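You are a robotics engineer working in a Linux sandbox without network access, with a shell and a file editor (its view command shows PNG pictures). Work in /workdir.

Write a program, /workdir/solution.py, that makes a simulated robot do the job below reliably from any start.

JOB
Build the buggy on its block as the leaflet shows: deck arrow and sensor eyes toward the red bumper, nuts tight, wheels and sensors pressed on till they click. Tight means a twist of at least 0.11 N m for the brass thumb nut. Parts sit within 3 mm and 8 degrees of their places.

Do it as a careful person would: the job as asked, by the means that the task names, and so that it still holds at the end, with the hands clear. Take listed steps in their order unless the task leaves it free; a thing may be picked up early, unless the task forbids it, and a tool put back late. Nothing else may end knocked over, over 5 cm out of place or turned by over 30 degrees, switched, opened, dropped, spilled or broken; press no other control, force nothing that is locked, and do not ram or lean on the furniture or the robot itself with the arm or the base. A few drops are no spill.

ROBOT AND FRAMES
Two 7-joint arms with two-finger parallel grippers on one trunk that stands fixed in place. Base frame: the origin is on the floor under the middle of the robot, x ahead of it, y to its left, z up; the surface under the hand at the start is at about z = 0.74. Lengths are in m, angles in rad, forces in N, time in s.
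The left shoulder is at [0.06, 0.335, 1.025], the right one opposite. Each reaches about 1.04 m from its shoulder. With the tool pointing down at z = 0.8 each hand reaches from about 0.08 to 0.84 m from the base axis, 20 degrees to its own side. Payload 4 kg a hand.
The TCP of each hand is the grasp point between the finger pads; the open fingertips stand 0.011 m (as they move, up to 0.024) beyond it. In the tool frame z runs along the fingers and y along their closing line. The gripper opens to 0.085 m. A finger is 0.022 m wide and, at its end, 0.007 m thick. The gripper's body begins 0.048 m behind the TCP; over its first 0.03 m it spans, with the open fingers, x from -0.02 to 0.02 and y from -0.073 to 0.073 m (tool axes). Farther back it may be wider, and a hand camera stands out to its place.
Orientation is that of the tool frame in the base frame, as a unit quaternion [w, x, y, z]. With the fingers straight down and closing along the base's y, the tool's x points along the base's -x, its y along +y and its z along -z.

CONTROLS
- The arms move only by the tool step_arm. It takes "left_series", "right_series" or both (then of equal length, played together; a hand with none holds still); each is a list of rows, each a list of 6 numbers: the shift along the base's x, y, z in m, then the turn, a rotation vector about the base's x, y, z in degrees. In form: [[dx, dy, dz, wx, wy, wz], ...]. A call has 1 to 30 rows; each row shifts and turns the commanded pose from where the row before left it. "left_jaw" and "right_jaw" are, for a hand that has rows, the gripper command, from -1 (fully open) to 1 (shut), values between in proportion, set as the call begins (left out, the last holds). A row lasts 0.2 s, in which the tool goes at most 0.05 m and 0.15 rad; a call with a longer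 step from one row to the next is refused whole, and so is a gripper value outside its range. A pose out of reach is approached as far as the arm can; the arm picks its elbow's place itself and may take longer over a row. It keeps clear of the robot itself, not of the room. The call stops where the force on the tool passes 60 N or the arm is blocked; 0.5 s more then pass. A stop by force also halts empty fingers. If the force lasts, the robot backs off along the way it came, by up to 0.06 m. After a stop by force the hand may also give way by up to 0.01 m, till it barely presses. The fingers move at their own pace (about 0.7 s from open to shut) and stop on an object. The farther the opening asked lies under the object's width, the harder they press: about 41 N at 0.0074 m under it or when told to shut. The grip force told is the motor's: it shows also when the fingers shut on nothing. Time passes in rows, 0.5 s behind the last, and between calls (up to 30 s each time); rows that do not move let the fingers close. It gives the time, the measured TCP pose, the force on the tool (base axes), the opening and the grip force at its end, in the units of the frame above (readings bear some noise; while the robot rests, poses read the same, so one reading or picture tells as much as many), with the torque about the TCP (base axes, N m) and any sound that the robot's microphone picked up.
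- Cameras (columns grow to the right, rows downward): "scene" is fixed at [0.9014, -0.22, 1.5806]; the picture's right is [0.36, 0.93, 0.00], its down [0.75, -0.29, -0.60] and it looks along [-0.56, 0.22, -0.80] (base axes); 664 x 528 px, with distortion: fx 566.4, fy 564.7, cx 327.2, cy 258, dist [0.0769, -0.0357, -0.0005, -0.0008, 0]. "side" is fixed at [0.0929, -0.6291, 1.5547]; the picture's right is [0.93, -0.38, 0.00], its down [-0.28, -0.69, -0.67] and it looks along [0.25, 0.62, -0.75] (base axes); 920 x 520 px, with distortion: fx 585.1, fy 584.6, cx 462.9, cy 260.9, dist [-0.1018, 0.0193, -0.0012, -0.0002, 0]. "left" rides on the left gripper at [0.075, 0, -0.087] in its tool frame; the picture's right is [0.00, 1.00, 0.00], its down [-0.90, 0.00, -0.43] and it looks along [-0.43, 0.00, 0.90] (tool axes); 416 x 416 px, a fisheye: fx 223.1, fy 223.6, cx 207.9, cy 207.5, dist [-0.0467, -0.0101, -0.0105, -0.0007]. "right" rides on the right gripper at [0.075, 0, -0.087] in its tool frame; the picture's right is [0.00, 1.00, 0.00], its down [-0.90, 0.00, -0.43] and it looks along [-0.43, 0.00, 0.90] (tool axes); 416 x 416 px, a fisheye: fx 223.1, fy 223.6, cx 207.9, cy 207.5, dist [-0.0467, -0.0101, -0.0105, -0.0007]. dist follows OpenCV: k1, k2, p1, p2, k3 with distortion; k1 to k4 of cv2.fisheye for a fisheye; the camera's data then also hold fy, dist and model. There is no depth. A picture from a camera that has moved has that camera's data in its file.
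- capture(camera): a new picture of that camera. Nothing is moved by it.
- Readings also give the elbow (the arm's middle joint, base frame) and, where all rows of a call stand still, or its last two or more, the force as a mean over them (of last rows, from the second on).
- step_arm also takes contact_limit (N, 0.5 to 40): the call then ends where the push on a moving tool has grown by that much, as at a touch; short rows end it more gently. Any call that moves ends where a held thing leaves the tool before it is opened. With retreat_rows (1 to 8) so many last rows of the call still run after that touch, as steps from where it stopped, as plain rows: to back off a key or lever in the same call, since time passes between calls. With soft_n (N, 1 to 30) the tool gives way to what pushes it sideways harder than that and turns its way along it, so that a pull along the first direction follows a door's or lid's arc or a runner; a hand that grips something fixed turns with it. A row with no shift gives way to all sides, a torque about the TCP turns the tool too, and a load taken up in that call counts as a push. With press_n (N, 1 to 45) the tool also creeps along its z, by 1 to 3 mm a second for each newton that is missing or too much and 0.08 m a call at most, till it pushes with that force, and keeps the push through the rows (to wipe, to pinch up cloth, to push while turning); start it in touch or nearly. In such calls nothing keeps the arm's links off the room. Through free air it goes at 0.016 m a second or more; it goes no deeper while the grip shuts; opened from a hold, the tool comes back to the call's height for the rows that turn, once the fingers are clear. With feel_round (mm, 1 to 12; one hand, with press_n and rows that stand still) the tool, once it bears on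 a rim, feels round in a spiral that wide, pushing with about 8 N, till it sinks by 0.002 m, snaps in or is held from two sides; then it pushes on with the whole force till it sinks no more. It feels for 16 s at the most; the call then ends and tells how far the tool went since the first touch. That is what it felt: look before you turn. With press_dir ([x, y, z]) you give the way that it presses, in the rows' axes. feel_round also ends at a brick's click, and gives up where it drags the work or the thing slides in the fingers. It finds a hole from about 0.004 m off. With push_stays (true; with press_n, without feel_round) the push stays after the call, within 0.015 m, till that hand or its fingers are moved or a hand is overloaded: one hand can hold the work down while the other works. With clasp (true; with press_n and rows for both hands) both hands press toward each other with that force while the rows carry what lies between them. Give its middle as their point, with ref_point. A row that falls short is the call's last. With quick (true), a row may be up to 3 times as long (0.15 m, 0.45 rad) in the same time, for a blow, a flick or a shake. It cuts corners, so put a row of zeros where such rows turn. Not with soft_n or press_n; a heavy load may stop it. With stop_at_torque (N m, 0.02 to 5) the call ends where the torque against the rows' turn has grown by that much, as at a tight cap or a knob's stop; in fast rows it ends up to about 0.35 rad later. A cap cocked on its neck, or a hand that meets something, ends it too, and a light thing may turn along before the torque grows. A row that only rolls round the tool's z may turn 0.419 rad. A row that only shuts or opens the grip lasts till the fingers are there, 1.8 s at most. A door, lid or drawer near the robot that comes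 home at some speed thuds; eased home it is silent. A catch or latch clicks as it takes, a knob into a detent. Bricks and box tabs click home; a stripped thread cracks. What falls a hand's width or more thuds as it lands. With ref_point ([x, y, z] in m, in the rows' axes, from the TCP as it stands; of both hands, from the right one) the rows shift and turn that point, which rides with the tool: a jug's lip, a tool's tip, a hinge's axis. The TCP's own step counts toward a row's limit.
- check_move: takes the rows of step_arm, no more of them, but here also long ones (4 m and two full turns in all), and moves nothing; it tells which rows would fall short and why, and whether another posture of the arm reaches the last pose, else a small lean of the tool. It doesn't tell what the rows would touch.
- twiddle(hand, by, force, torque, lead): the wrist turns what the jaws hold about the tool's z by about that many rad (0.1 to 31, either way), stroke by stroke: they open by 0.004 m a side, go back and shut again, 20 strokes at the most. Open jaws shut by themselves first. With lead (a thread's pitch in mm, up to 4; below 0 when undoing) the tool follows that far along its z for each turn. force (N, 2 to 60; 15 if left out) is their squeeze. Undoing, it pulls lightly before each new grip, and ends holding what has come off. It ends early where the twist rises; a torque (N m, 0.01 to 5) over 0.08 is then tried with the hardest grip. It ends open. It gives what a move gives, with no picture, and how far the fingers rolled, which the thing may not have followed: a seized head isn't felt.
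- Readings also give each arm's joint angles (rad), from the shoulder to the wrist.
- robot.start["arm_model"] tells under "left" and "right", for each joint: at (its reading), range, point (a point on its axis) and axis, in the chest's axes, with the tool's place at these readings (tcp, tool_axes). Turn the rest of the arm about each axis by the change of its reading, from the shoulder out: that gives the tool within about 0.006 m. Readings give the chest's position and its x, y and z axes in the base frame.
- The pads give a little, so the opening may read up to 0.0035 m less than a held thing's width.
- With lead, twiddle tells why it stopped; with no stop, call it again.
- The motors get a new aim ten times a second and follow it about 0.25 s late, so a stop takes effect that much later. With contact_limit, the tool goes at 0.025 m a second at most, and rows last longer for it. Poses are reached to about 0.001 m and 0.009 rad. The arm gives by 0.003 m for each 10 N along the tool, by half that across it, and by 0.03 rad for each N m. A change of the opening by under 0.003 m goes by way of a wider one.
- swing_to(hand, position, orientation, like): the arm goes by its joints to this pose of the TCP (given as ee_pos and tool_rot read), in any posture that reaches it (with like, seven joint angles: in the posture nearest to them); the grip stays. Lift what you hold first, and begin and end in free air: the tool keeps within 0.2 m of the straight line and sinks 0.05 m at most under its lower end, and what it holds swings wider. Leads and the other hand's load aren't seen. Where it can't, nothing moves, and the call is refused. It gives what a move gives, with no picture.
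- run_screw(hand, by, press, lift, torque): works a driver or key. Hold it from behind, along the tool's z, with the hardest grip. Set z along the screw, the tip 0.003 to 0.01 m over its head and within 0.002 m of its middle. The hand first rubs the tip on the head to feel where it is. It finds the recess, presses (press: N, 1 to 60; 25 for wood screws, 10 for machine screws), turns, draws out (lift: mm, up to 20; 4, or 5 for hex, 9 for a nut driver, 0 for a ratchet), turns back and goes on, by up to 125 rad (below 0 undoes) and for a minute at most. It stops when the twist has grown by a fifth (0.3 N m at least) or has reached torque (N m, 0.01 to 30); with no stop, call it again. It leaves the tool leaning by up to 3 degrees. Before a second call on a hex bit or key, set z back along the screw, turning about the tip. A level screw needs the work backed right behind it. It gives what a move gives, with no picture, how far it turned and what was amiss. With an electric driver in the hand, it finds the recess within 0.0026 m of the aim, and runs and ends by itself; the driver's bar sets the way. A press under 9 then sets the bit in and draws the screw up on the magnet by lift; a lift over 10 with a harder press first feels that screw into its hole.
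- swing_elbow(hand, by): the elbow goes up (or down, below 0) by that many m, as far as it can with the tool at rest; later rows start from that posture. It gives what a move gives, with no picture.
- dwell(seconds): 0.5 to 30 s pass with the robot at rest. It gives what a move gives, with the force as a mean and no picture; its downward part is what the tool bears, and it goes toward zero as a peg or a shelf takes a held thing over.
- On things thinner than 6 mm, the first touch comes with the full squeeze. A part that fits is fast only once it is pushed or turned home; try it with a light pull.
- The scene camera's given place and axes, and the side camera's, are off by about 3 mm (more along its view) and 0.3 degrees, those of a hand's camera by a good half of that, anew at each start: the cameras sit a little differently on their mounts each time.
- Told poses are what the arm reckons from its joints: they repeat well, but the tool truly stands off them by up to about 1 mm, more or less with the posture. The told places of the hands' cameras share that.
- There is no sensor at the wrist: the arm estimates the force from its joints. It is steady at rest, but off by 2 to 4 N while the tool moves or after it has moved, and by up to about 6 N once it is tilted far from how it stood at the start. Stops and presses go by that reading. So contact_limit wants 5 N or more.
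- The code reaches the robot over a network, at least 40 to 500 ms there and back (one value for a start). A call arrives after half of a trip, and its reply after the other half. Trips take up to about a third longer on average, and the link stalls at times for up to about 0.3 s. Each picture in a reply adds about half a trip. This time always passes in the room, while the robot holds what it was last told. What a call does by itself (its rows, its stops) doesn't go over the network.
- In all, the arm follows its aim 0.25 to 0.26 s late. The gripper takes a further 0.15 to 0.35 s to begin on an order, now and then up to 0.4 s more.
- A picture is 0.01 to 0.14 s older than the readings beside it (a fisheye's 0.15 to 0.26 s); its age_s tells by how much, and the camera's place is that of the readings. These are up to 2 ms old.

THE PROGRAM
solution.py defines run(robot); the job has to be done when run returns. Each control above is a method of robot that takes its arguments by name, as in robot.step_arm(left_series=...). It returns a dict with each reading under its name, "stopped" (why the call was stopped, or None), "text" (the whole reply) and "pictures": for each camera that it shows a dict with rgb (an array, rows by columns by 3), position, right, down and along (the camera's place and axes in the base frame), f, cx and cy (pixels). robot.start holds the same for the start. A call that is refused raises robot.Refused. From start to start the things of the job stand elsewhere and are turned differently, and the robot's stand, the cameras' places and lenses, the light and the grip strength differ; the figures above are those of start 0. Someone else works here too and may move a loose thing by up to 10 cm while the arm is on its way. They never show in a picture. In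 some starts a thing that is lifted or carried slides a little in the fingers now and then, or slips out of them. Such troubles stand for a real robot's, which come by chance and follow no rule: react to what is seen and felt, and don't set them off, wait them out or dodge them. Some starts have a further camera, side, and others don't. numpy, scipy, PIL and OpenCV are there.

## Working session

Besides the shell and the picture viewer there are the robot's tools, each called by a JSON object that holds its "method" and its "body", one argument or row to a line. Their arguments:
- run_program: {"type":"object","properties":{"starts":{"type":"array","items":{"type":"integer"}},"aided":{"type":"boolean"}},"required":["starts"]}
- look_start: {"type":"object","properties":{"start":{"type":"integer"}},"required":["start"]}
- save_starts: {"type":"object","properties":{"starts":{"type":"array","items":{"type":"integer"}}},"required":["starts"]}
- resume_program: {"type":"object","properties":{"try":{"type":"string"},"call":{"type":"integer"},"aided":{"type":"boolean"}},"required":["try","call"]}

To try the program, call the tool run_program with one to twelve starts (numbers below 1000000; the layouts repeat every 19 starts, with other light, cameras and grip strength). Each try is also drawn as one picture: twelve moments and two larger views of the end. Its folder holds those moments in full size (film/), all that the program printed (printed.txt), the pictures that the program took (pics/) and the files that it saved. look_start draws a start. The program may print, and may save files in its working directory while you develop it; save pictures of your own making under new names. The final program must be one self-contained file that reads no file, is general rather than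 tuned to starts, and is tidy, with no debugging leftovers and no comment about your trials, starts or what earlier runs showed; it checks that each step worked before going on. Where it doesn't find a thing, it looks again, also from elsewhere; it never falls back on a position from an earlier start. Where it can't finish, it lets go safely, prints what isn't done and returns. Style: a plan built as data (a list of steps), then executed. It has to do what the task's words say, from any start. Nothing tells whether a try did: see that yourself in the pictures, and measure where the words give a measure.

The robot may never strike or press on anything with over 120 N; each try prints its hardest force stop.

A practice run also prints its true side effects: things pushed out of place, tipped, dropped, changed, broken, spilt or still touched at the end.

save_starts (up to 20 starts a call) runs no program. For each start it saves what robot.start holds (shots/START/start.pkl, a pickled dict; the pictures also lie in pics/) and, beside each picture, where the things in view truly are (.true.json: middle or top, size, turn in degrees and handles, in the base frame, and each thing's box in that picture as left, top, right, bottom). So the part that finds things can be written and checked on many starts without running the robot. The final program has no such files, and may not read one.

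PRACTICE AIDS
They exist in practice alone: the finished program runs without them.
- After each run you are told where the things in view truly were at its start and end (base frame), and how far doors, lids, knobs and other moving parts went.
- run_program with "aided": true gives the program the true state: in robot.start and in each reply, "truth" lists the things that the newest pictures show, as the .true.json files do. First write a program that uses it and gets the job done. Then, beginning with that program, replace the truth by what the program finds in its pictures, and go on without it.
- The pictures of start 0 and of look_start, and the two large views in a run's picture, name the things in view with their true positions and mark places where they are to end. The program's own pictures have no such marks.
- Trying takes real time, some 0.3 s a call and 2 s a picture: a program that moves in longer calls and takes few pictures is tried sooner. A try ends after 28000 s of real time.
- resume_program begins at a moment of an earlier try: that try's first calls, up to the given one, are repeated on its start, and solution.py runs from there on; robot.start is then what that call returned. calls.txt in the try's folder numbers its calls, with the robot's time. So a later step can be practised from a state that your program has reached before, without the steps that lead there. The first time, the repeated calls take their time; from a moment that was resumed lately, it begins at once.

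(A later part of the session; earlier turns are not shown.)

```bash
cd /workdir && wc runs/013_start0/detail.txt && sed -n 1,135p runs/013_start0/detail.txt | cut -c1-210
```

```text
  483  6964 37781 runs/013_start0/detail.txt
[('wheel', '(510.0 -153.8 777.9) yaw 0.4 tilt 90.0'), ('wheel', '(509.7 216.6 777.8) yaw -0.1 tilt 90.0'), ('wheel', '(509.6 311.5 777.8) yaw 0.4 tilt 90.0'), ('wheel', '(510.0 -248.8 777.9) yaw -0.4 tilt 90.0'
  #311 t682 step_ l n17 jaw=-1.0 -> [183.8 -42.7 872.7] w84.7 F[0.9 1.2 0.4]  
  #312 look 0 looks<look_at<main [183.8 -42.7 872.7] y-0 l[ -0. -20.]
  #314 t690 step_ l n30 jaw=-1.0 -> [236.3 -10.2 873.4] w84.7 F[ 0.4 -0.9 -0.7]  
  #315 t693 step_ l n8 jaw=-1.0 -> [245.   -5.2 873.3] w84.7 F[1.7 0.3 0.3]  
  #316 look 1 looks<look_at<main [245.   -5.2 873.3] y-120 l[-17.  10.]
  #317 t697 step_ l n13  -> [ 419.4  421.3 1059.9] w84.7 F[0.2 0.7 0.8]  
  #319 t705 step_ r n26 jaw=-1.0 -> [ 570.2 -250.1  862.7] w85.2 F[3.2 2.2 0.6]  
  #320 look 2 looks<look_at<main [ 570.2 -250.1  862.7] y-60 l[-17. -10.]
  #322 t713 step_ r n30 jaw=-1.0 -> [ 569.8 -311.2  863.1] w85.2 F[0.7 1.6 2. ]  
  #323 t715 step_ r n8 jaw=-1.0 -> [ 570.  -321.6  862.3] w85.2 F[1.6 0.7 0.5]  
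  #324 look 3 looks<look_at<main [ 570.  -321.6  862.3] y60 l[ 17. -10.]
 candidates scanner 1 1.4s
    ? scanner (225.9 -42.1 756.9) yaw -85.6 tilt 0.0 0.55
 candidates sonar 1 1.1s
    ? sonar (589.5 -282.8 751.9) yaw -155.0 tilt 90.0 0.30
  #326 t723 step_ r n15 jaw=-1.0 -> [234.5 -57.1 813.5] w85.2 F[0.4 0.2 1.2]  
  #327 look 4 looks<look_at<collect [234.5 -57.1 813.5] y120 l[17. 10.]
  #329 t729 step_ r n23 jaw=-1.0 -> [234.9 -26.8 813.9] w85.2 F[ 2.3  1.  -1.2]  
  #330 look 5 looks<look_at<collect [234.9 -26.8 813.9] y-120 l[-17.  10.]
  #332 t735 step_ r n23 jaw=-1.0 -> [208.  -41.9 813.6] w85.2 F[1.8 0.9 1.1]  
  #333 look 6 looks<look_at<collect [208.  -41.9 813.6] y0 l[  0. -20.]
 scrutinised scanner 3.3s
    ? close scanner (225.9 -41.2 757.0) yaw -88.8 tilt 0.0 0.53
  #335 t744 step_ r n14 jaw=-1.0 -> [ 560.1 -264.1  821.6] w85.2 F[3.2 2.5 0. ]  
  #336 look 7 looks<look_at<collect [ 560.1 -264.1  821.6] y-40 l[-13. -15.]
  #338 t751 step_ r n26 jaw=-1.0 -> [ 608.5 -281.6  821.7] w85.2 F[1.  0.7 0.2]  
  #339 look 8 looks<look_at<collect [ 608.5 -281.6  821.7] y-180 l[ 0. 20.]
  #341 t757 step_ r n23 jaw=-1.0 -> [ 567.2 -304.5  821.5] w85.2 F[ 0.8 -0.7  1.4]  
  #342 look 9 looks<look_at<collect [ 567.2 -304.5  821.5] y60 l[ 17. -10.]
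 scrutinised sonar 2.5s
    ? close sonar (590.0 -284.4 746.1) yaw 171.2 tilt 53.3 0.59
STATE s12 call 342 t 757.1
STEP 12 front left nut
 plan nut (596.6 -123.9 744.9) yaw -90.0 tilt 0.0 0.3s right cost 0.3 grip 0.0 m5 pick [ 596.6 -123.9  766.1] y-135 l[-0.  0.] place [460.7 -60.6 828.4] y-139 l[ 0. -0.]
  #344 t767 step_ r n27 jaw=0.39 -> [ 596.9 -122.6  811. ] w26.4 F[1.6 0.3 0.9]  
  #345 look 10 pick<fetch<screw_on [ 596.9 -122.6  811. ] y-135 l[-0.  0.]
    ? hover nut (596.4 -122.9 744.9) yaw -90.0 tilt 0.0 0.90
  #346 t769 step_ r n1  -> [ 596.7 -121.6  796.1] w26.4 F[2.  0.1 0.7]  
  #347 t771 step_ r n8 limit=8 -> [ 596.7 -123.1  765.6] w26.4 F[ 1.5  0.2 -0.1]  
  #348 t773 step_ r n1 jaw=1.0 -> [ 596.6 -123.   765.5] w15.1 F[ 0.7  0.7 -0.7]  
  #349 t774 step_ r n2  -> [ 596.  -123.3  786. ] w15.1 F[ 0.5 -0.2  0.4]  
  #351 t777 step_ r n9  -> [461.1 -60.9 846.6] w15.1 F[ 0.8 -0.8 -0.1]  
STATE i12 call 351 t 777.1
  #352 look 11 take_aim<insert<screw_on [461.1 -60.9 846.6] y-139 l[0. 0.]
 buggy True [0.5 0.9 0. ] mm [ 0.  0. -0.] deg (430.7 28.4 775.2) yaw -93.6 tilt 0.0 0.2s
    ? load [-1.4 -0.2  1.5] mm [ 0.   0.8 -0. ] deg 0.65 0.69
  #353 t779 step_ r n2  -> [461.3 -60.4 838.3] w15.1 F[-0.1 -0.7  0.2]  
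  #354 t780 step_ r n1  -> [461.3 -59.9 835.7] w15.1 F[0.8 0.6 1.2]  
  #355 t782 step_ r n5 limit=6 -> [461.9 -59.7 830.9] w14.9 F[4.4 0.2 0.3] STOP stopped in row 5 (right hand): the force on the tool changed by as much as was asked; the  
 inserted [ 0.7 -0.   3.1] mm [ 0.2  0.1 -0. ] deg
  #356 t785 step_ r n7 stop_at_torque=0.18 -> [462.  -59.1 831.2] w14.4 F[ 0.8 -0.2 -1.4]  
  #357 t786 step_ r n1 jaw=0.48 -> [461.9 -59.2 831.6] w22.3 F[1.3 0.6 1.7]  
  #358 t790 step_ r n13  -> [461.3 -60.  831. ] w22.3 F[ 1.2  1.1 -0.4]  
  #359 t791 step_ r n1  -> [460.2 -59.1 831.8] w22.3 F[ 0.6  1.  -0.2]  
  #360 t793 step_ r n1 jaw=0.7 -> [460.6 -58.2 831.8] w15.1 F[ 2.   4.1 -0.1]  
  #361 t799 step_ r n13 stop_at_torque=0.18 -> [461.1 -59.  830.8] w14.4 F[1.8 0.7 0.2]  
  #362 t800 step_ r n1 jaw=0.48 -> [460.9 -59.2 831.8] w22.1 F[ 1.3  1.2 -1.4]  
  #363 t804 step_ r n13  -> [460.7 -59.8 831.5] w22.1 F[2.  1.2 0.1]  
  #364 t805 step_ r n1  -> [460.5 -59.7 831.5] w22.1 F[1.5 1.3 0.4]  
  #365 t807 step_ r n1 jaw=0.7 -> [460.7 -58.7 831.3] w15.1 F[ 2.   2.7 -0.4]  
  #366 t812 step_ r n13 stop_at_torque=0.18 -> [461.5 -59.6 830.3] w14.4 F[ 3.5 -1.4 -3. ]  
  #367 t814 step_ r n1 jaw=0.48 -> [461.1 -59.6 830.8] w22.1 F[ 0.9  0.7 -1.2]  
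  #368 t818 step_ r n13  -> [460.7 -60.  830.9] w22.1 F[1.6 0.7 0.9]  
  #369 t819 step_ r n1  -> [461.4 -59.8 829.7] w22.1 F[2.1 1.3 0. ]  
  #370 t820 step_ r n1 jaw=0.7 -> [461.5 -59.8 829.8] w15.1 F[ 1.9  1.  -0.4]  
  #371 t825 step_ r n13 stop_at_torque=0.18 -> [461.  -59.5 830.2] w14.4 F[-0.4  3.2  3.7]  
  #372 t827 step_ r n1 jaw=0.48 -> [461.  -59.7 829.9] w22.1 F[2.1 0.9 0.9]  
  #373 t831 step_ r n13  -> [461.3 -59.8 830.4] w22.1 F[2.  1.2 1.7]  
  #374 t832 step_ r n1  -> [460.9 -60.  829.7] w22.1 F[1.9 1.  2.1]  
  #375 t834 step_ r n1 jaw=0.7 -> [461.2 -59.1 830.1] w15.1 F[2.3 2.6 1.5]  
  #376 t838 step_ r n13 stop_at_torque=0.18 -> [461.3 -58.8 829.8] w14.4 F[ 2.   0.5 -0.3]  
  #377 t839 step_ r n1 jaw=0.48 -> [460.9 -59.7 830. ] w22.1 F[0.  0.  0.2]  
  #378 t844 step_ r n13  -> [461.3 -59.7 829.5] w22.1 F[ 1.2 -0.5  0.3]  
  #379 t844 step_ r n1  -> [461.  -59.4 829.3] w22.1 F[1.6 0.6 0.5]  
  #380 t846 step_ r n1 jaw=0.7 -> [461.1 -58.9 829.5] w15.1 F[3.  1.9 2.5]  
  #381 t851 step_ r n13 stop_at_torque=0.18 -> [460.6 -59.3 829.3] w14.4 F[ 1.2 -0.2  1.3]  
  #382 t853 step_ r n1 jaw=0.48 -> [460.7 -59.2 829.3] w22.1 F[ 1.6 -0.2  1.6]  
  #383 t857 step_ r n13  -> [461. -59. 830.] w22.1 F[ 1.4 -0.2  0.5]  
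  #384 t858 step_ r n1  -> [461.  -59.4 829.5] w22.1 F[ 1.2 -0.6  0.2]  
  #385 t859 step_ r n1 jaw=0.7 -> [461.1 -58.6 828.8] w15.1 F[ 1.9  1.7 -0.3]  
  #386 t864 step_ r n13 stop_at_torque=0.18 -> [461.4 -59.1 829. ] w14.4 F[ 2.4 -1.7 -1.6]  
  #387 t865 step_ r n1 jaw=0.48 -> [461.5 -59.  829.1] w22.1 F[ 2.   1.  -1.3]  
  #388 t869 step_ r n13  -> [461.8 -59.3 829.7] w22.1 F[2.4 1.7 2.1]  
  #389 t870 step_ r n1  -> [461.3 -59.6 827.7] w22.1 F[1.9 1.2 2.9]  
  #390 t871 step_ r n1 jaw=0.7 -> [461.2 -59.  829. ] w15.1 F[2.1 2.8 1.3]  
  #391 t876 step_ r n13 stop_at_torque=0.18 -> [461.5 -59.5 828.5] w14.4 F[-0.5 -0.3  1.6]  
  #392 t878 step_ r n1 jaw=0.48 -> [461.6 -59.4 828.5] w22.1 F[0.1 1.2 2. ]  
  #393 t881 step_ r n13  -> [461.9 -59.7 828.2] w22.1 F[ 2.1  0.3 -0.7]  
  #394 t882 step_ r n1  -> [461.4 -59.5 828.1] w22.1 F[ 1.5 -0.5 -0.4]  
  #395 t884 step_ r n1 jaw=0.7 -> [461.6 -59.2 828.3] w15.1 F[ 2.2  1.5 -0.1]  
  #396 t886 step_ r n6 stop_at_torque=0.18 -> [461.6 -59.5 828. ] w14.4 F[1.1 1.  0.2]  
  #397 t888 step_ r n1 jaw=0.5 -> [461.5 -59.9 828.3] w21.1 F[0.7 0.7 0.2]  
  #398 t890 step_ r n6  -> [460.9 -60.3 873.3] w21.1 F[ 1.9  0.5 -0.4]  
  #399 look 12 screw_on<build<main [460.9 -60.3 873.3] y-128 l[ 0. -0.]
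 buggy True [1.  0.4 0. ] mm [ 0.   0.  -0.9] deg (431.7 28.8 775.2) yaw -94.5 tilt 0.0 0.2s
    ? in place? front left nut [-0.   0.  -0.4] mm [ 0.2 -0.1 -0. ] deg 0.74
DONE front left nut t890 TRUE ss thumb nut [461. -61. 807.] off [ 0.2 -1.2 -0.2] yaw 75.0 tilt 0
STATE s13 call 399 t 889.6
STEP 13 tightening the front left nut
  #400 t892 step_ r n2  -> [460.5 -60.1 847.9] w21.1 F[2.5 0.8 0. ]  
  #401 t894 step_ r n5 limit=8 -> [461.  -60.2 829. ] w21.1 F[0.9 0.6 0. ]  
  #402 t925 twidd r n0 by=15 force=15 torque=0.18 lead=0.7 -> [460.1 -61.3 828.2] w22.3 F[1.7 1.1 0.5] STOP the twist at the wrist rose to the torque asked for fingers rolled: 6.737 | strokes: 4
  #403 t927 step_ r n6  -> [460.4 -61.4 872.8] w22.3 F[ 1.1  0.2 -0.9]  
  #404 look 13 tighten<build<main [460.4 -61.4 872.8] y82 l[-0. -0.]
 buggy True [ 0.5 -0.3  0. ] mm [ 0.   0.  -0.2] deg (432.2 28.4 775.2) yaw -94.7 tilt 0.0 0.2s
    ? in place? front left nut [ 0.5 -0.7 -0.4] mm [-0.2 -0.1  0. ] deg 0.61
DONE tightening the front left nut t927 
STATE s14 call 404 t 927.1
STEP 14 front right nut
 plan nut (466.8 -275.5 752.9) yaw -90.0 tilt 0.0 0.5s right cost 0.3 grip 0.0 m5 pick [ 466.8 -275.5  774.1] y-165 l[-0.  0.] place [389.2 -54.3 828.4] y-140 l[ 0. -0.]
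  #406 t933 step_ r n19 jaw=0.39 -> [ 466.9 -275.5  818.9] w26.4 F[0.9 0.1 0. ]  
  #407 look 14 pick<fetch<screw_on [ 466.9 -275.5  818.9] y-165 l[-0.  0.]
    ? hover nut (466.9 -274.1 752.9) yaw -90.0 tilt 0.0 0.93
  #408 t935 step_ r n1  -> [ 467.1 -274.5  803.7] w26.4 F[2.6 0.6 1. ]  
  #409 t938 step_ r n8 limit=8 -> [ 467.4 -273.8  774.1] w26.4 F[1.6 1.3 0.6]  
  #410 t939 step_ r n1 jaw=1.0 -> [ 467.4 -273.7  774.3] w14.9 F[1.7 1.1 0.6]  
  #411 t940 step_ r n2  -> [ 467.4 -274.3  795.1] w14.9 F[ 1.6  1.4 -0.1]  
  #413 t944 step_ r n11  -> [389.3 -54.7 846.6] w14.9 F[ 2.9  2.5 -1.4]  
STATE i14 call 413 t 943.7
  #414 look 15 take_aim<insert<screw_on [389.3 -54.7 846.6] y-140 l[ 0. -0.]
 buggy True [-0.4  0.6  0. ] mm [ 0.   0.  -0.1] deg (431.8 29.0 775.2) yaw -94.8 tilt 0.0 0.2s
    ? load [-1.2 -0.2  1.7] mm [ 0.   1.1 -0. ] deg 0.59 0.60
  #415 t946 step_ r n2  -> [389.4 -53.2 840.3] w14.9 F[2.3 2.7 0.8]  
  #416 t947 step_ r n1  -> [388.9 -53.5 835.9] w14.9 F[1.2 0.6 1. ]  
  #417 t949 step_ r n5 limit=6 -> [389.8 -53.2 831.9] w14.9 F[2.1 0.5 1.6] STOP stopped in row 5 (right hand): the force on the tool changed by as much as was asked; the  
 inserted [0.7 0.1 3.3] mm [0. 0. 0.] deg
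  #418 t951 step_ r n6 stop_at_torque=0.18 -> [388.8 -53.3 831.7] w14.4 F[ 0.8 -1.9 -0.4]  
  #419 t953 step_ r n1 jaw=0.48 -> [389.3 -53.1 832.1] w21.6 F[ 1.9  0.3 -0.3]  
  #420 t956 step_ r n13  -> [389.1 -53.4 832.4] w21.6 F[ 0.8 -1.1  0.4]  
  #421 t958 step_ r n1  -> [388.9 -53.3 832.1] w21.6 F[ 1.3 -1.2  0. ]  
  #422 t959 step_ r n1 jaw=0.7 -> [388.2 -52.1 832.3] w15.1 F[2.1 2.8 0.5]  
  #423 t961 step_ r n13 stop_at_torque=0.18 -> [388.3 -53.8 831.5] w14.4 F[-0.1  1.1  1.2] STOP stopped in row 6 (right hand): the torque grew by the amount asked; the commanded pose is  
  #424 t962 step_ r n1 jaw=0.5 -> [388.6 -53.7 831.5] w21.1 F[1.  0.3 0.3]  
  #425 t964 step_ r n6  -> [388.8 -53.4 876.4] w21.1 F[2.1 0.8 0. ]  
```

```bash
cd /workdir && sed -n 136,483p runs/013_start0/detail.txt | awk 'NR<=12 || !/step_ . n(1|13|6|7) +(jaw=0\.(48|49|47|7|71|69|5) )?(stop_at_torque=0.18 )?-> / || /STOP|heard/' | cut -c1-200 | sed 's/the force on the tool changed by as much as was asked.*; the/touch/' | head -230
```

```text
  #426 look 16 screw_on<build<main [388.8 -53.4 876.4] y-92 l[-0.  1.]
 buggy True [-1.1 -0.7  0. ] mm [0.  0.  0.1] deg (430.7 28.3 775.2) yaw -94.7 tilt 0.0 0.2s
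    ? in place? front right nut [ 0.5 -2.   0.1] mm [ 0.2 -0.  -0. ] deg 0.57
DONE front right nut t964 TRUE ss thumb nut [388. -56. 810.] off [ 0.3 -1.6  2.8] yaw -159.0 tilt 0
STATE s15 call 426 t 964.4
STEP 15 tightening the front right nut
  #427 t966 step_ r n2  -> [388.1 -54.  848.8] w21.1 F[ 1.1  0.7 -0.8]  
  #428 t968 step_ r n5 limit=8 -> [387.9 -54.8 828.1] w21.1 F[ 1.9 -0.9 -0.1]  
  #429 t1030 twidd r n0 by=15 force=15 torque=0.18 lead=0.7 -> [386.8 -55.1 825.9] w22.3 F[3.1 2.  1.6]  fingers rolled: 14.992 | strokes: 6
  #430 t1108 twidd r n0 by=15 force=15 torque=0.18 lead=0.7 -> [386.8 -55.5 824.8] w22.3 F[ 2.1 -0.1  1.2]  fingers rolled: 13.09 | strokes: 8
  #431 t1147 twidd r n0 by=15 force=15 torque=0.18 lead=0.7 -> [386.2 -56.  824.7] w22.3 F[ 0.4 -0.9 -0.5] STOP the twist at the wrist rose to the torque asked for fingers rolled: 3.543 | strokes: 6
  #432 t1150 step_ r n6  -> [385.7 -56.4 869.1] w22.3 F[0.2 0.2 2.2]  
  #433 look 17 tighten<build<main [385.7 -56.4 869.1] y74 l[ 1. -0.]
 buggy True [-0.4 -1.5  0. ] mm [ 0.   0.  -0.5] deg (430.3 26.8 775.2) yaw -95.2 tilt 0.0 0.2s
    ? in place? front right nut [ 0.1 -0.4 -0.5] mm [-0.3  0.1  0. ] deg 0.61
DONE tightening the front right nut t1150 
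STATE s16 call 433 t 1149.5
STEP 16 rear left nut
 plan nut (477.4 -352.8 744.9) yaw -90.0 tilt 0.0 0.3s right cost 0.3 grip 0.0 m5 pick [ 477.4 -352.8  766.1] y-180 l[-0.  0.] place [473.9 109.2 828.4] y-140 l[ 0. -0.]
  #435 t1155 step_ r n18 jaw=0.39 -> [ 476.3 -353.1  811.1] w26.4 F[ 2.  -2.7 -0.9]  
  #436 look 18 pick<fetch<screw_on [ 476.3 -353.1  811.1] y180 l[0. 0.]
    ? hover nut (477.4 -351.3 744.9) yaw -90.0 tilt 0.0 0.76
  #437 t1157 step_ r n2  -> [ 477.2 -351.   795.7] w26.4 F[ 1.5  0.  -0.1]  
  #438 t1160 step_ r n8 limit=8 -> [ 477.3 -351.   766.3] w26.4 F[ 1.  -0.8  1.1]  
  #439 t1161 step_ r n1 jaw=1.0 -> [ 477.1 -351.   766.6] w15.1 F[ 1.7 -0.7 -0.1]  
  #440 t1162 step_ r n2  -> [ 477.3 -351.1  787.2] w15.1 F[4.4 1.  0.3]  
  #442 t1167 step_ r n16  -> [473.8 109.7 847.5] w15.1 F[ 2.9 -0.8 -1. ]  
STATE i16 call 442 t 1166.9
  #443 look 19 take_aim<insert<screw_on [473.8 109.7 847.5] y-140 l[ 0. -0.]
 buggy True [-0.2  0.6  0. ] mm [0.  0.  0.1] deg (430.1 27.4 775.2) yaw -95.1 tilt 0.0 0.2s
    ? load [-1.6 -0.3  2.5] mm [-0.   0.3  0. ] deg 0.47 0.53
  #444 t1169 step_ r n2  -> [473.8 109.6 840.1] w15.1 F[ 1.8 -0.1 -0.3]  
  #446 t1172 step_ r n5 limit=6 -> [473.3 110.6 832.2] w15.1 F[1.9 0.  1.5] STOP stopped in row 5 (right hand): touch  
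 inserted [-0.   0.9  3.3] mm [-0.1  0.3  0. ] deg
  #452 t1186 step_ r n13 stop_at_torque=0.18 -> [472.6 110.  831.6] w14.4 F[ 2.1 -0.2 -0.6] STOP stopped in row 6 (right hand): the torque grew by the amount asked; the commanded pose is  
  #455 look 20 screw_on<build<main [472.7 110.2 876.7] y-107 l[0. 0.]
 buggy True [-1.8 -1.7  0. ] mm [ 0.   0.  -0.1] deg (428.2 25.7 775.2) yaw -95.2 tilt 0.0 0.2s
    ? in place? rear left nut [ 0.  -1.2 -0. ] mm [ 0.  -0.3 -0. ] deg 0.65
DONE rear left nut t1189 TRUE ss thumb nut [472. 108. 810.] off [ 0.2 -0.1  2.8] yaw -85.0 tilt 0
STATE s17 call 455 t 1189.2
STEP 17 tightening the rear left nut
  #456 t1191 step_ r n2  -> [471.9 107.9 848.2] w21.1 F[ 0.6  0.8 -1.1]  
  #457 t1193 step_ r n5 limit=8 -> [471.9 108.  828.9] w21.1 F[3.1 1.1 0.3]  
  #458 t1255 twidd r n0 by=15 force=15 torque=0.18 lead=0.7 -> [471.1 108.6 826.4] w22.3 F[ 2.3 -0.3 -1.3]  fingers rolled: 14.992 | strokes: 6
  #459 t1317 twidd r n0 by=15 force=15 torque=0.18 lead=0.7 -> [472.1 109.2 824.3] w22.3 F[ 1.4 -0.1  0.6]  fingers rolled: 13.788 | strokes: 5
  #460 t1358 twidd r n0 by=15 force=15 torque=0.18 lead=0.7 -> [471.  108.3 824.6] w22.3 F[ 1.1 -1.5 -0.1] STOP the twist at the wrist rose to the torque asked for fingers rolled: 5.864 | strokes: 4
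  #462 look 21 tighten<build<main [470.3 108.6 869.4] y118 l[-0. -0.]
 buggy True [-0.1  0.2  0. ] mm [ 0.   0.  -0.2] deg (428.2 25.9 775.2) yaw -95.3 tilt 0.0 0.2s
    ? in place? rear left nut [ 0.4 -1.2 -0.2] mm [ 0.  0. -0.] deg 0.48
DONE tightening the rear left nut t1360 
STATE s18 call 462 t 1359.5
STEP 18 rear right nut
 plan nut (243.3 -305.6 752.9) yaw -90.0 tilt 0.0 0.4s left cost 2.9 grip 0.0 m5 pick [ 243.3 -305.6  774.1] y105 l[-0.  0.] place [400.3 114.8 828.4] y145 l[0. 0.]
  #463 t1366 step_ r n18  -> [ 419.6 -538.5 1060.3] w22.3 F[ 2.4 -0.5 -0.7]  
  #464 check: left hand would fall short: row 18 (row 18: the arm would meet the other arm; short by 0.029 m and 0.052 rad; another posture of the arm reaches the last pose)
!! rear right nut: the left arm can't get there
STATE r18 call 464 t 1365.9
  #466 t1371 step_ l n17 jaw=-1.0 -> [459.3   0.  887.8] w84.7 F[0.9 1.8 1.2]  
  #467 look 22 looks<look_at<recover [459.3   0.  887.8] y140 l[13. 15.]
 buggy True [ 0.6 -0.6  0. ] mm [0.  0.  0.3] deg (428.8 25.3 775.2) yaw -95.1 tilt 0.0 0.2s
STATE s18+ call 467 t 1371.3
STEP 18 rear right nut
 plan nut (243.3 -305.6 752.9) yaw -90.0 tilt 0.0 0.5s left cost 2.4 grip 0.0 m5 pick [ 243.3 -305.6  774.1] y135 l[-0.  0.] place [400.6 114.2 828.4] y145 l[0. 0.]
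  #469 t1377 step_ l n14 jaw=0.39 -> [ 243.5 -305.3  819.4] w25.7 F[1.6 0.6 0.7]  
  #470 look 23 pick<fetch<screw_on [ 243.5 -305.3  819.4] y135 l[0. 0.]
    ? hover nut (244.3 -305.1 752.9) yaw -90.0 tilt 0.0 0.74
  #471 t1379 step_ l n2  -> [ 244.7 -304.7  803.9] w25.7 F[ 1.1  1.4 -0.7]  
  #472 t1382 step_ l n8 limit=8 -> [ 244.2 -304.3  774.1] w25.7 F[1.  1.4 0.7]  
  #473 t1383 step_ l n1 jaw=1.0 -> [ 244.3 -304.4  774.5] w15.1 F[-0.5 -0.9  0.9]  
  #474 t1384 step_ l n2  -> [ 244.6 -304.7  794.8] w15.1 F[1.  1.3 0.2]  
  #476 t1389 step_ l n15  -> [400.4 114.6 847. ] w15.1 F[ 0.1  1.5 -1.1]  
STATE i18 call 476 t 1388.7
  #477 look 24 take_aim<insert<screw_on [400.4 114.6 847. ] y145 l[-0. -0.]
 buggy True [-1.2  0.4  0. ] mm [ 0.  0. -0.] deg (427.7 25.7 775.2) yaw -95.1 tilt 0.0 0.2s
    ? load [-0.6  0.   1. ] mm [0.  1.9 0. ] deg 0.44 0.45
  #478 t1391 step_ l n2  -> [398.8 115.2 840.3] w15.1 F[ 2.5  0.7 -0.1]  
  #480 t1394 step_ l n5 limit=6 -> [399.5 114.8 832.4] w15.1 F[0.7 1.5 0.1] STOP stopped in row 4 (left hand): touch c 
 inserted [ 0.4 -0.   3.6] mm [-0.   0.1  0. ] deg
  #481 t1397 step_ l n6 stop_at_torque=0.18 -> [399.4 115.1 832.3] w15.1 F[0.5 1.8 1.3] STOP stopped in row 6 (left hand): the torque grew by the amount asked; the commanded pose is n 
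  #484 look 25 screw_on<build<main [399.7 115.1 876.6] y27 l[-0. -0.]
 buggy True [0.5 1.  0. ] mm [ 0.   0.  -0.2] deg (428.2 26.7 775.2) yaw -95.3 tilt 0.0 0.2s
    ? in place? rear right nut [ 1.  -0.4  0.1] mm [-0.2 -0.1 -0. ] deg 0.67
DONE rear right nut t1400 TRUE ss thumb nut [400. 115. 810.] off [-0.3 -0.7  2.8] yaw -102.0 tilt 0
STATE s19 call 484 t 1400.5
STEP 19 tightening the rear right nut
  #485 t1402 step_ l n2  -> [400.  115.5 848.6] w22.3 F[ 1.8 -0.4  0.5]  
  #486 t1404 step_ l n5 limit=8 -> [400.4 116.  828.6] w22.1 F[0.3 1.6 1.1]  
  #487 t1465 twidd l n0 by=15 force=15 torque=0.18 lead=0.7 -> [401.4 116.5 828.2] w24.0 F[0.3 1.3 0.6]  fingers rolled: 14.312 | strokes: 6
  #488 t1535 twidd l n0 by=15 force=15 torque=0.18 lead=0.7 -> [401.9 116.9 826.2] w23.5 F[0.2 1.1 1.2]  fingers rolled: 14.992 | strokes: 6
  #489 t1576 twidd l n0 by=15 force=15 torque=0.18 lead=0.7 -> [401.6 117.8 825.7] w22.3 F[3.2 1.  1.1] STOP the twist at the wrist rose to the torque asked for fingers rolled: 6.562 | strokes: 4
  #491 look 26 tighten<build<main [401.  118.2 870.7] y-22 l[-1. -0.]
 buggy True [0.3 1.6 0. ] mm [ 0.   0.  -0.7] deg (428.5 28.3 775.2) yaw -96.0 tilt 0.0 0.2s
    ? in place? rear right nut [-0.   0.3 -0.3] mm [ 0.1  0.1 -0. ] deg 0.56
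DONE tightening the rear right nut t1578 
STATE s20 call 491 t 1577.6
STEP 20 setting the buggy straight for its wheels
  #493 t1583 step_ l n18 jaw=0.11 -> [430.1  45.9 875.6] w38.4 F[2.  1.2 1.5]  
  #494 look 27 centre<build<main [430.1  45.9 875.6] y84 l[-0. -0.]
 buggy True [-0.5 -0.   0. ] mm [ 0.   0.  -0.4] deg (428.0 28.3 775.2) yaw -96.5 tilt 0.0 0.2s
  #495 t1585 step_ l n2  -> [430.4  45.9 860.5] w38.4 F[1.9 0.  0.4]  
  #496 t1588 step_ l n8 limit=8 -> [429.8  45.9 830.3] w38.4 F[2.5 0.9 0.6]  
  #497 t1589 step_ l n1 jaw=1.0 -> [429.8  45.9 830.7] w25.9 F[2.4 2.2 0.3]  
  #498 t1592 step_ l n8 limit=15 -> [435.9  48.1 830.5] w25.9 F[0.3 2.7 0.8]  
  #499 t1593 step_ l n1 jaw=0.23 -> [435.3  47.1 830.5] w33.1 F[0.7 0.  1.1]  
  #501 look 28 centre<build<main [434.7  47.7 875.1] y90 l[ 0. -0.]
 buggy True [1.  0.6 0. ] mm [ 0.  -0.  -0.3] deg (435.9 30.5 774.9) yaw -90.3 tilt 0.0 0.2s
DONE setting the buggy straight for its wheels t1595 
STATE s21 call 501 t 1595.1
STEP 21 front left wheel
 plan wheel (510.0 -153.8 777.9) yaw 0.4 tilt 90.0 0.2s left cost 1.5 grip 0.0 m5 pick [ 508.3 -153.8  784.2] y0 l[  0. -15.] place [505.8 -29.7 792. ] y178 l[-15.  15.]
  #503 t1602 step_ l n18 jaw=-0.65 -> [ 497.4 -153.8  828.2] w70.3 F[1.8 1.5 1.5]  
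  #504 look 29 pick<fetch<click [ 497.4 -153.8  828.2] y1 l[  0. -15.]
    ? hover wheel (514.3 -158.6 777.9) yaw 0.8 tilt 90.0 0.46
!! front left wheel: the wheel isn't where it was
STATE r21 call 504 t 1601.5
  #506 t1609 step_ l n27 jaw=-1.0 -> [468.7   4.5 887.3] w85.2 F[1.4 0.  1. ]  
  #507 look 30 looks<look_at<recover [468.7   4.5 887.3] y140 l[13. 15.]
 buggy True [ 0.2 -0.2  0. ] mm [0.  0.  0.1] deg (436.1 30.3 774.9) yaw -90.2 tilt 0.0 0.2s
STATE s21+ call 507 t 1609.1
STEP 21 front left wheel
  #508 t1614 step_ l n12  -> [ 421.1  419.7 1060.1] w85.2 F[2.3 0.4 1.9]  
  #510 t1622 step_ r n27 jaw=-1.0 -> [ 473.4 -120.6  889.2] w85.2 F[1.5 1.1 1.2]  
  #511 look 31 looks<look_at<find [ 473.4 -120.6  889.2] y-40 l[-13. -15.]
  #513 t1629 step_ r n23 jaw=-1.0 -> [ 560.2 -136.4  888.8] w85.2 F[ 2.5  0.1 -1. ]  
  #514 look 32 looks<look_at<find [ 560.2 -136.4  888.8] y-160 l[-7. 19.]
  #516 t1635 step_ r n23 jaw=-1.0 -> [ 503.6 -205.1  889. ] w85.2 F[ 0.5 -1.5  0.4]  
  #517 look 33 looks<look_at<find [ 503.6 -205.1  889. ] y80 l[20. -3.]
 candidates wheel 1 1.6s
    ? wheel (509.7 -153.3 777.7) yaw -135.2 tilt 90.0 0.66
 plan wheel (509.7 -153.3 777.7) yaw 178.7 tilt 90.0 1.6s right cost 1.8 grip 0.5 m5 pick [ 507.5 -153.3  785.1] y179 l[ 0. 15.] place [506.6 -31.4 793.3] y-0 l[ -0. -15.]
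  #519 t1645 step_ r n21 jaw=-0.65 -> [ 519.8 -153.8  828.8] w70.3 F[ 3.3 -1.1 -0.1]  
  #520 look 34 pick<fetch<click [ 519.8 -153.8  828.8] y179 l[ 0. 15.]
    ? hover wheel (510.0 -153.2 777.7) yaw 178.8 tilt 90.0 0.52
  #521 t1646 step_ r n2  -> [ 515.6 -153.   813.6] w70.3 F[ 1.6 -1.1  0.2]  
  #522 t1649 step_ r n8 limit=8 -> [ 508.2 -153.3  785. ] w70.3 F[ 0.6 -0.6  0. ]  
  #523 t1651 step_ r n1 jaw=1.0 -> [ 508.2 -153.6  785.4] w60.5 F[ 2.9 -1.3 -0.2]  
  #524 t1652 step_ r n2  -> [ 507.8 -153.3  805.6] w60.5 F[ 2.8 -1.5 -0.3]  
  #526 t1660 step_ r n30  -> [531.6 -30.8 793.3] w60.5 F[ 2.7 -1.2  1. ]  
  #529 t1668 step_ l n16 jaw=1.0 -> [402.5 122.6 867. ] w0.0 F[ 2.  -2.7  0.1]  
  #530 t1669 step_ l n3  -> [401.1  98.7 830.7] w0.0 F[ 2.1 -2.1  1. ]  
  #531 t1671 step_ l n5 limit=6 -> [401.8  97.9 826.1] w0.0 F[ 2.2 -0.8  1.6] STOP stopped in row 5 (left hand): touch c 
  #532 t1674 step_ l n10 press_n=35 press_dir=[0, 0, -1] push_stays=True -> [402.2  98.1 824.8] w0.0 F[-0.5  1.4 32.7]  
STATE i21 call 532 t 1673.8
  #533 look 35 take_aim<insert<click [531.7 -30.8 793.1] y-1 l[ -0. -15.]
 buggy True [-0.1  0.6  0. ] mm [ 0.   0.  -0.2] deg (436.0 30.9 774.9) yaw -90.4 tilt 0.0 0.3s
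    ? load [ 1.7 -0.3 -2. ] mm [-0.   1.1 -0.1] deg 0.23 0.25
  #534 t1676 step_ r n2  -> [522.7 -31.  793.5] w60.0 F[3.  1.  1.2]  
  #536 t1680 step_ r n8 limit=6 -> [506.4 -31.4 794. ] w60.0 F[ 6.6  0.7 -0.7]  heard: snap
 inserted [ 0.5 -0.3  0.4] mm [-0.  -0.2  0. ] deg
  #537 t1681 step_ r n1 jaw=-0.58 -> [504.2 -31.1 793.6] w66.7 F[ 2.4 -0.2 -0.7]  
  #539 look 36 click<build<main [492.3 -31.2 836.7] y-0 l[  0. -15.]
 buggy True [ 0.7 -0.8  0. ] mm [ 0.  0. -0.] deg (436.7 30.1 774.9) yaw -90.4 tilt 0.0 0.3s
    ? in place? front left wheel [ 0.1 -0.1 -0.2] mm [0.  1.8 0.4] deg 0.63
DONE front left wheel t1690 TRUE d road wheel [504. -33. 786.] off [-0.8 -1.1  0.1] yaw 90.0 tilt 91
STATE s22 call 541 t 1690.0
STEP 22 front right wheel
 plan wheel (510.0 -248.8 777.9) yaw -0.4 tilt 90.0 0.2s right cost 0.1 grip 0.0 m5 pick [ 510.  -248.8  784.5] y180 l[-0. -0.] place [367.8 -31.  792.5] y180 l[ 0. -0.]
  #543 t1698 step_ r n28 jaw=-0.65 -> [ 509.7 -249.6  829.3] w70.8 F[ 2.7 -1.  -0.1]  
  #544 look 37 pick<fetch<click [ 509.7 -249.6  829.3] y180 l[ 0. -0.]
    ? hover wheel (510.7 -247.6 777.9) yaw 179.2 tilt 90.0 0.63
  #545 t1699 step_ r n2  -> [ 510.6 -247.6  814.3] w70.8 F[ 1.   0.2 -0.1]  
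  #546 t1702 step_ r n8 limit=8 -> [ 510.4 -247.7  784.8] w70.8 F[3.1 0.5 0.2]  
  #547 t1704 step_ r n1 jaw=1.0 -> [ 510.5 -248.1  785.1] w60.5 F[ 3.7 -0.2 -1.4]  
  #548 t1705 step_ r n2  -> [ 509.9 -248.2  804.7] w60.5 F[ 3.3 -0.8  1.3]  
  #550 t1708 step_ r n13  -> [352.4 -43.5 857.1] w0.0 F[ 0.5  1.4 -2.2] STOP stopped in row 10 (right hand): the held thing left the tool; the commanded pose is now th 
!! front right wheel: the wheel slipped out of the fingers
STATE r22 call 550 t 1708.4
  #552 t1712 step_ r n9 jaw=-1.0 -> [439.5  29.  895.6] w84.7 F[ 1.6 -0.8  0.2]  
  #553 look 38 looks<look_at<recover [439.5  29.  895.6] y-140 l[ 0. -0.]
 buggy True [0.4 0.2 0. ] mm [ 0.   0.  -0.2] deg (437.1 30.3 774.9) yaw -90.6 tilt 0.0 0.2s
STATE s22+ call 553 t 1711.8
STEP 22 front right wheel
  #555 t1718 step_ r n22 jaw=-1.0 -> [365.9 -95.3 889.5] w84.7 F[ 2.8 -0.1  0.7]  
  #556 look 39 looks<look_at<find [365.9 -95.3 889.5] y100 l[20.  3.]
  #558 t1725 step_ r n23 jaw=-1.0 -> [396.  -11.2 889.3] w84.7 F[ 3.7 -0.4  0.4]  
  #559 look 40 looks<look_at<find [396.  -11.2 889.3] y-140 l[-13.  15.]
  #561 t1731 step_ r n23 jaw=-1.0 -> [308.9 -26.2 888.8] w84.7 F[3.7 1.9 1. ]  
  #562 look 41 looks<look_at<find [308.9 -26.2 888.8] y-20 l[ -7. -19.]
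 candidates wheel 1 4.4s
    ? wheel (488.2 -171.1 762.5) yaw 29.8 tilt 172.0 0.49
    ? wheel (176.6 -185.2 769.7) yaw -146.6 tilt 90.0 0.16
    ? wheel (170.7 -71.8 769.7) yaw -151.1 tilt 90.0 0.14
    ? wheel (177.3 144.5 769.7) yaw -155.4 tilt 90.0 0.14
  #564 t1740 step_ r n10 jaw=-1.0 -> [ 476.4 -160.6  807.7] w84.7 F[3.1 1.6 0. ]  
  #565 look 42 looks<look_at<collect [ 476.4 -160.6  807.7] y-40 l[-13. -15.]
  #567 t1746 step_ r n23 jaw=-1.0 -> [ 504.7 -166.3  807. ] w84.7 F[ 2.   0.2 -0.6]  
  #568 look 43 looks<look_at<collect [ 504.7 -166.3  807. ] y-160 l[-7. 19.]
  #570 t1753 step_ r n23 jaw=-1.0 -> [ 485.8 -189.6  808. ] w84.7 F[2.3 0.3 0.9]  
  #571 look 44 looks<look_at<collect [ 485.8 -189.6  808. ] y80 l[20. -3.]
 scrutinised wheel 2.8s
    ? close wheel (486.1 -171.2 762.0) yaw 154.6 tilt 174.2 0.66
 plan wheel (509.7 216.6 777.8) yaw -0.1 tilt 90.0 0.2s left cost 0.6 grip 0.0 m5 pick [509.7 216.6 784.4] y180 l[-0. -0.] place [368.  -30.6 792.5] y179 l[ 0. -0.]
  #572 t1761 step_ r n19  -> [ 419.5 -540.2 1060.8] w84.7 F[ 1.1 -0.9  0.7]  
  #574 t1766 step_ l n14 jaw=-0.65 -> [509.5 217.  828.3] w70.8 F[1.3 0.4 0.8]  
  #575 look 45 pick<fetch<click [509.5 217.  828.3] y180 l[ 0. -0.]
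    ? hover wheel (510.7 216.4 777.8) yaw -0.0 tilt 90.0 0.65
  #577 t1770 step_ l n8 limit=8 -> [510.6 216.4 784.7] w70.8 F[1.6 0.3 0.3]  
  #578 t1772 step_ l n1 jaw=1.0 -> [510.7 216.2 785.2] w60.0 F[1.7 1.3 3.8]  
  #579 t1773 step_ l n2  -> [510.  216.3 804.9] w60.0 F[2.7 0.6 1.1]  
  #581 t1777 step_ l n14  -> [344.6 -30.2 792.1] w60.0 F[1.7 1.2 0.3]  
!! front right wheel: no hand can hold the buggy down
STATE r22+ call 581 t 1777.4
  #584 t1788 step_ l n12 limit=5 -> [510.9 215.8 785.2] w60.0 F[1.2 0.9 3.9]  
  #585 t1790 step_ l n1 jaw=-0.58 -> [510.9 215.7 785.2] w67.7 F[2.9 0.6 0.2]  
  #588 t1796 step_ l n13 jaw=-1.0 -> [468.2   3.9 887.6] w85.2 F[ 1.9  0.5 -0.9]  
  #589 look 46 looks<look_at<recover [468.2   3.9 887.6] y140 l[13. 15.]
 buggy True [ 0.6 -1.   0. ] mm [0.  0.  0.5] deg (437.8 29.3 774.9) yaw -90.1 tilt 0.0 0.2s
STATE s22++ call 589 t 1796.1
STEP 22 front right wheel
 plan wheel (510.9 215.8 777.8) yaw -0.1 tilt 90.0 0.2s left cost 0.1 grip 0.0 m5 pick [510.9 215.8 784.4] y180 l[-0. -0.] place [369.2 -32.2 792.5] y180 l[ 0. -0.]
  #591 t1801 step_ l n13 jaw=-0.65 -> [511.2 215.5 829.1] w70.3 F[-0.8  0.9  1.2]  
  #592 look 47 pick<fetch<click [511.2 215.5 829.1] y180 l[ 0. -0.]
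    ? hover wheel (511.1 216.1 777.8) yaw -0.1 tilt 90.0 0.67
  #594 t1805 step_ l n8 limit=8 -> [511.1 216.2 784.4] w70.3 F[ 1.4 -0.1  0.9]  
  #595 t1807 step_ l n1 jaw=1.0 -> [511.6 216.1 784.6] w60.0 F[3.3 0.  2. ]  
  #596 t1809 step_ l n2  -> [511.4 216.4 804.6] w60.0 F[1.3 2.  1.5]  
  #598 t1813 step_ l n14  -> [345.3 -32.5 791.8] w59.5 F[0.2 1.7 0.5]  
!! front right wheel: no hand can hold the buggy down
STATE r22++ call 598 t 1813.0
  #601 t1824 step_ l n12 limit=5 -> [511.5 216.2 784.5] w59.3 F[2.5 0.2 1.5] STOP stopped in row 12 (left hand): touch  
  #602 t1825 step_ l n1 jaw=-0.56 -> [511.5 216.2 784.5] w66.0 F[ 2.1 -0.1  0.8]  
  #605 t1832 step_ l n13 jaw=-1.0 -> [469.4   3.4 887.1] w85.2 F[1.  2.1 0.7]  
  #606 look 48 looks<look_at<recover [469.4   3.4 887.1] y140 l[13. 16.]
 buggy True [-0.5 -0.2  0. ] mm [0. 0. 0.] deg (437.3 29.1 774.9) yaw -90.1 tilt 0.0 0.2s
STATE s22+++ call 606 t 1831.6
STEP 22 front right wheel
 plan wheel (511.1 216.2 777.8) yaw -0.1 tilt 89.6 0.2s left cost 0.1 grip 0.0 m5 pick [511.  216.2 784.4] y180 l[-0. -0.] place [368.7 -32.4 792.5] y180 l[ 0. -0.]
  #608 t1837 step_ l n13 jaw=-0.65 -> [510.8 215.7 829.3] w70.1 F[0.9 1.3 1.8]  
  #609 look 49 pick<fetch<click [510.8 215.7 829.3] y-180 l[-0. -0.]
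    ? hover wheel (511.3 215.3 777.8) yaw -0.1 tilt 89.7 0.67
```

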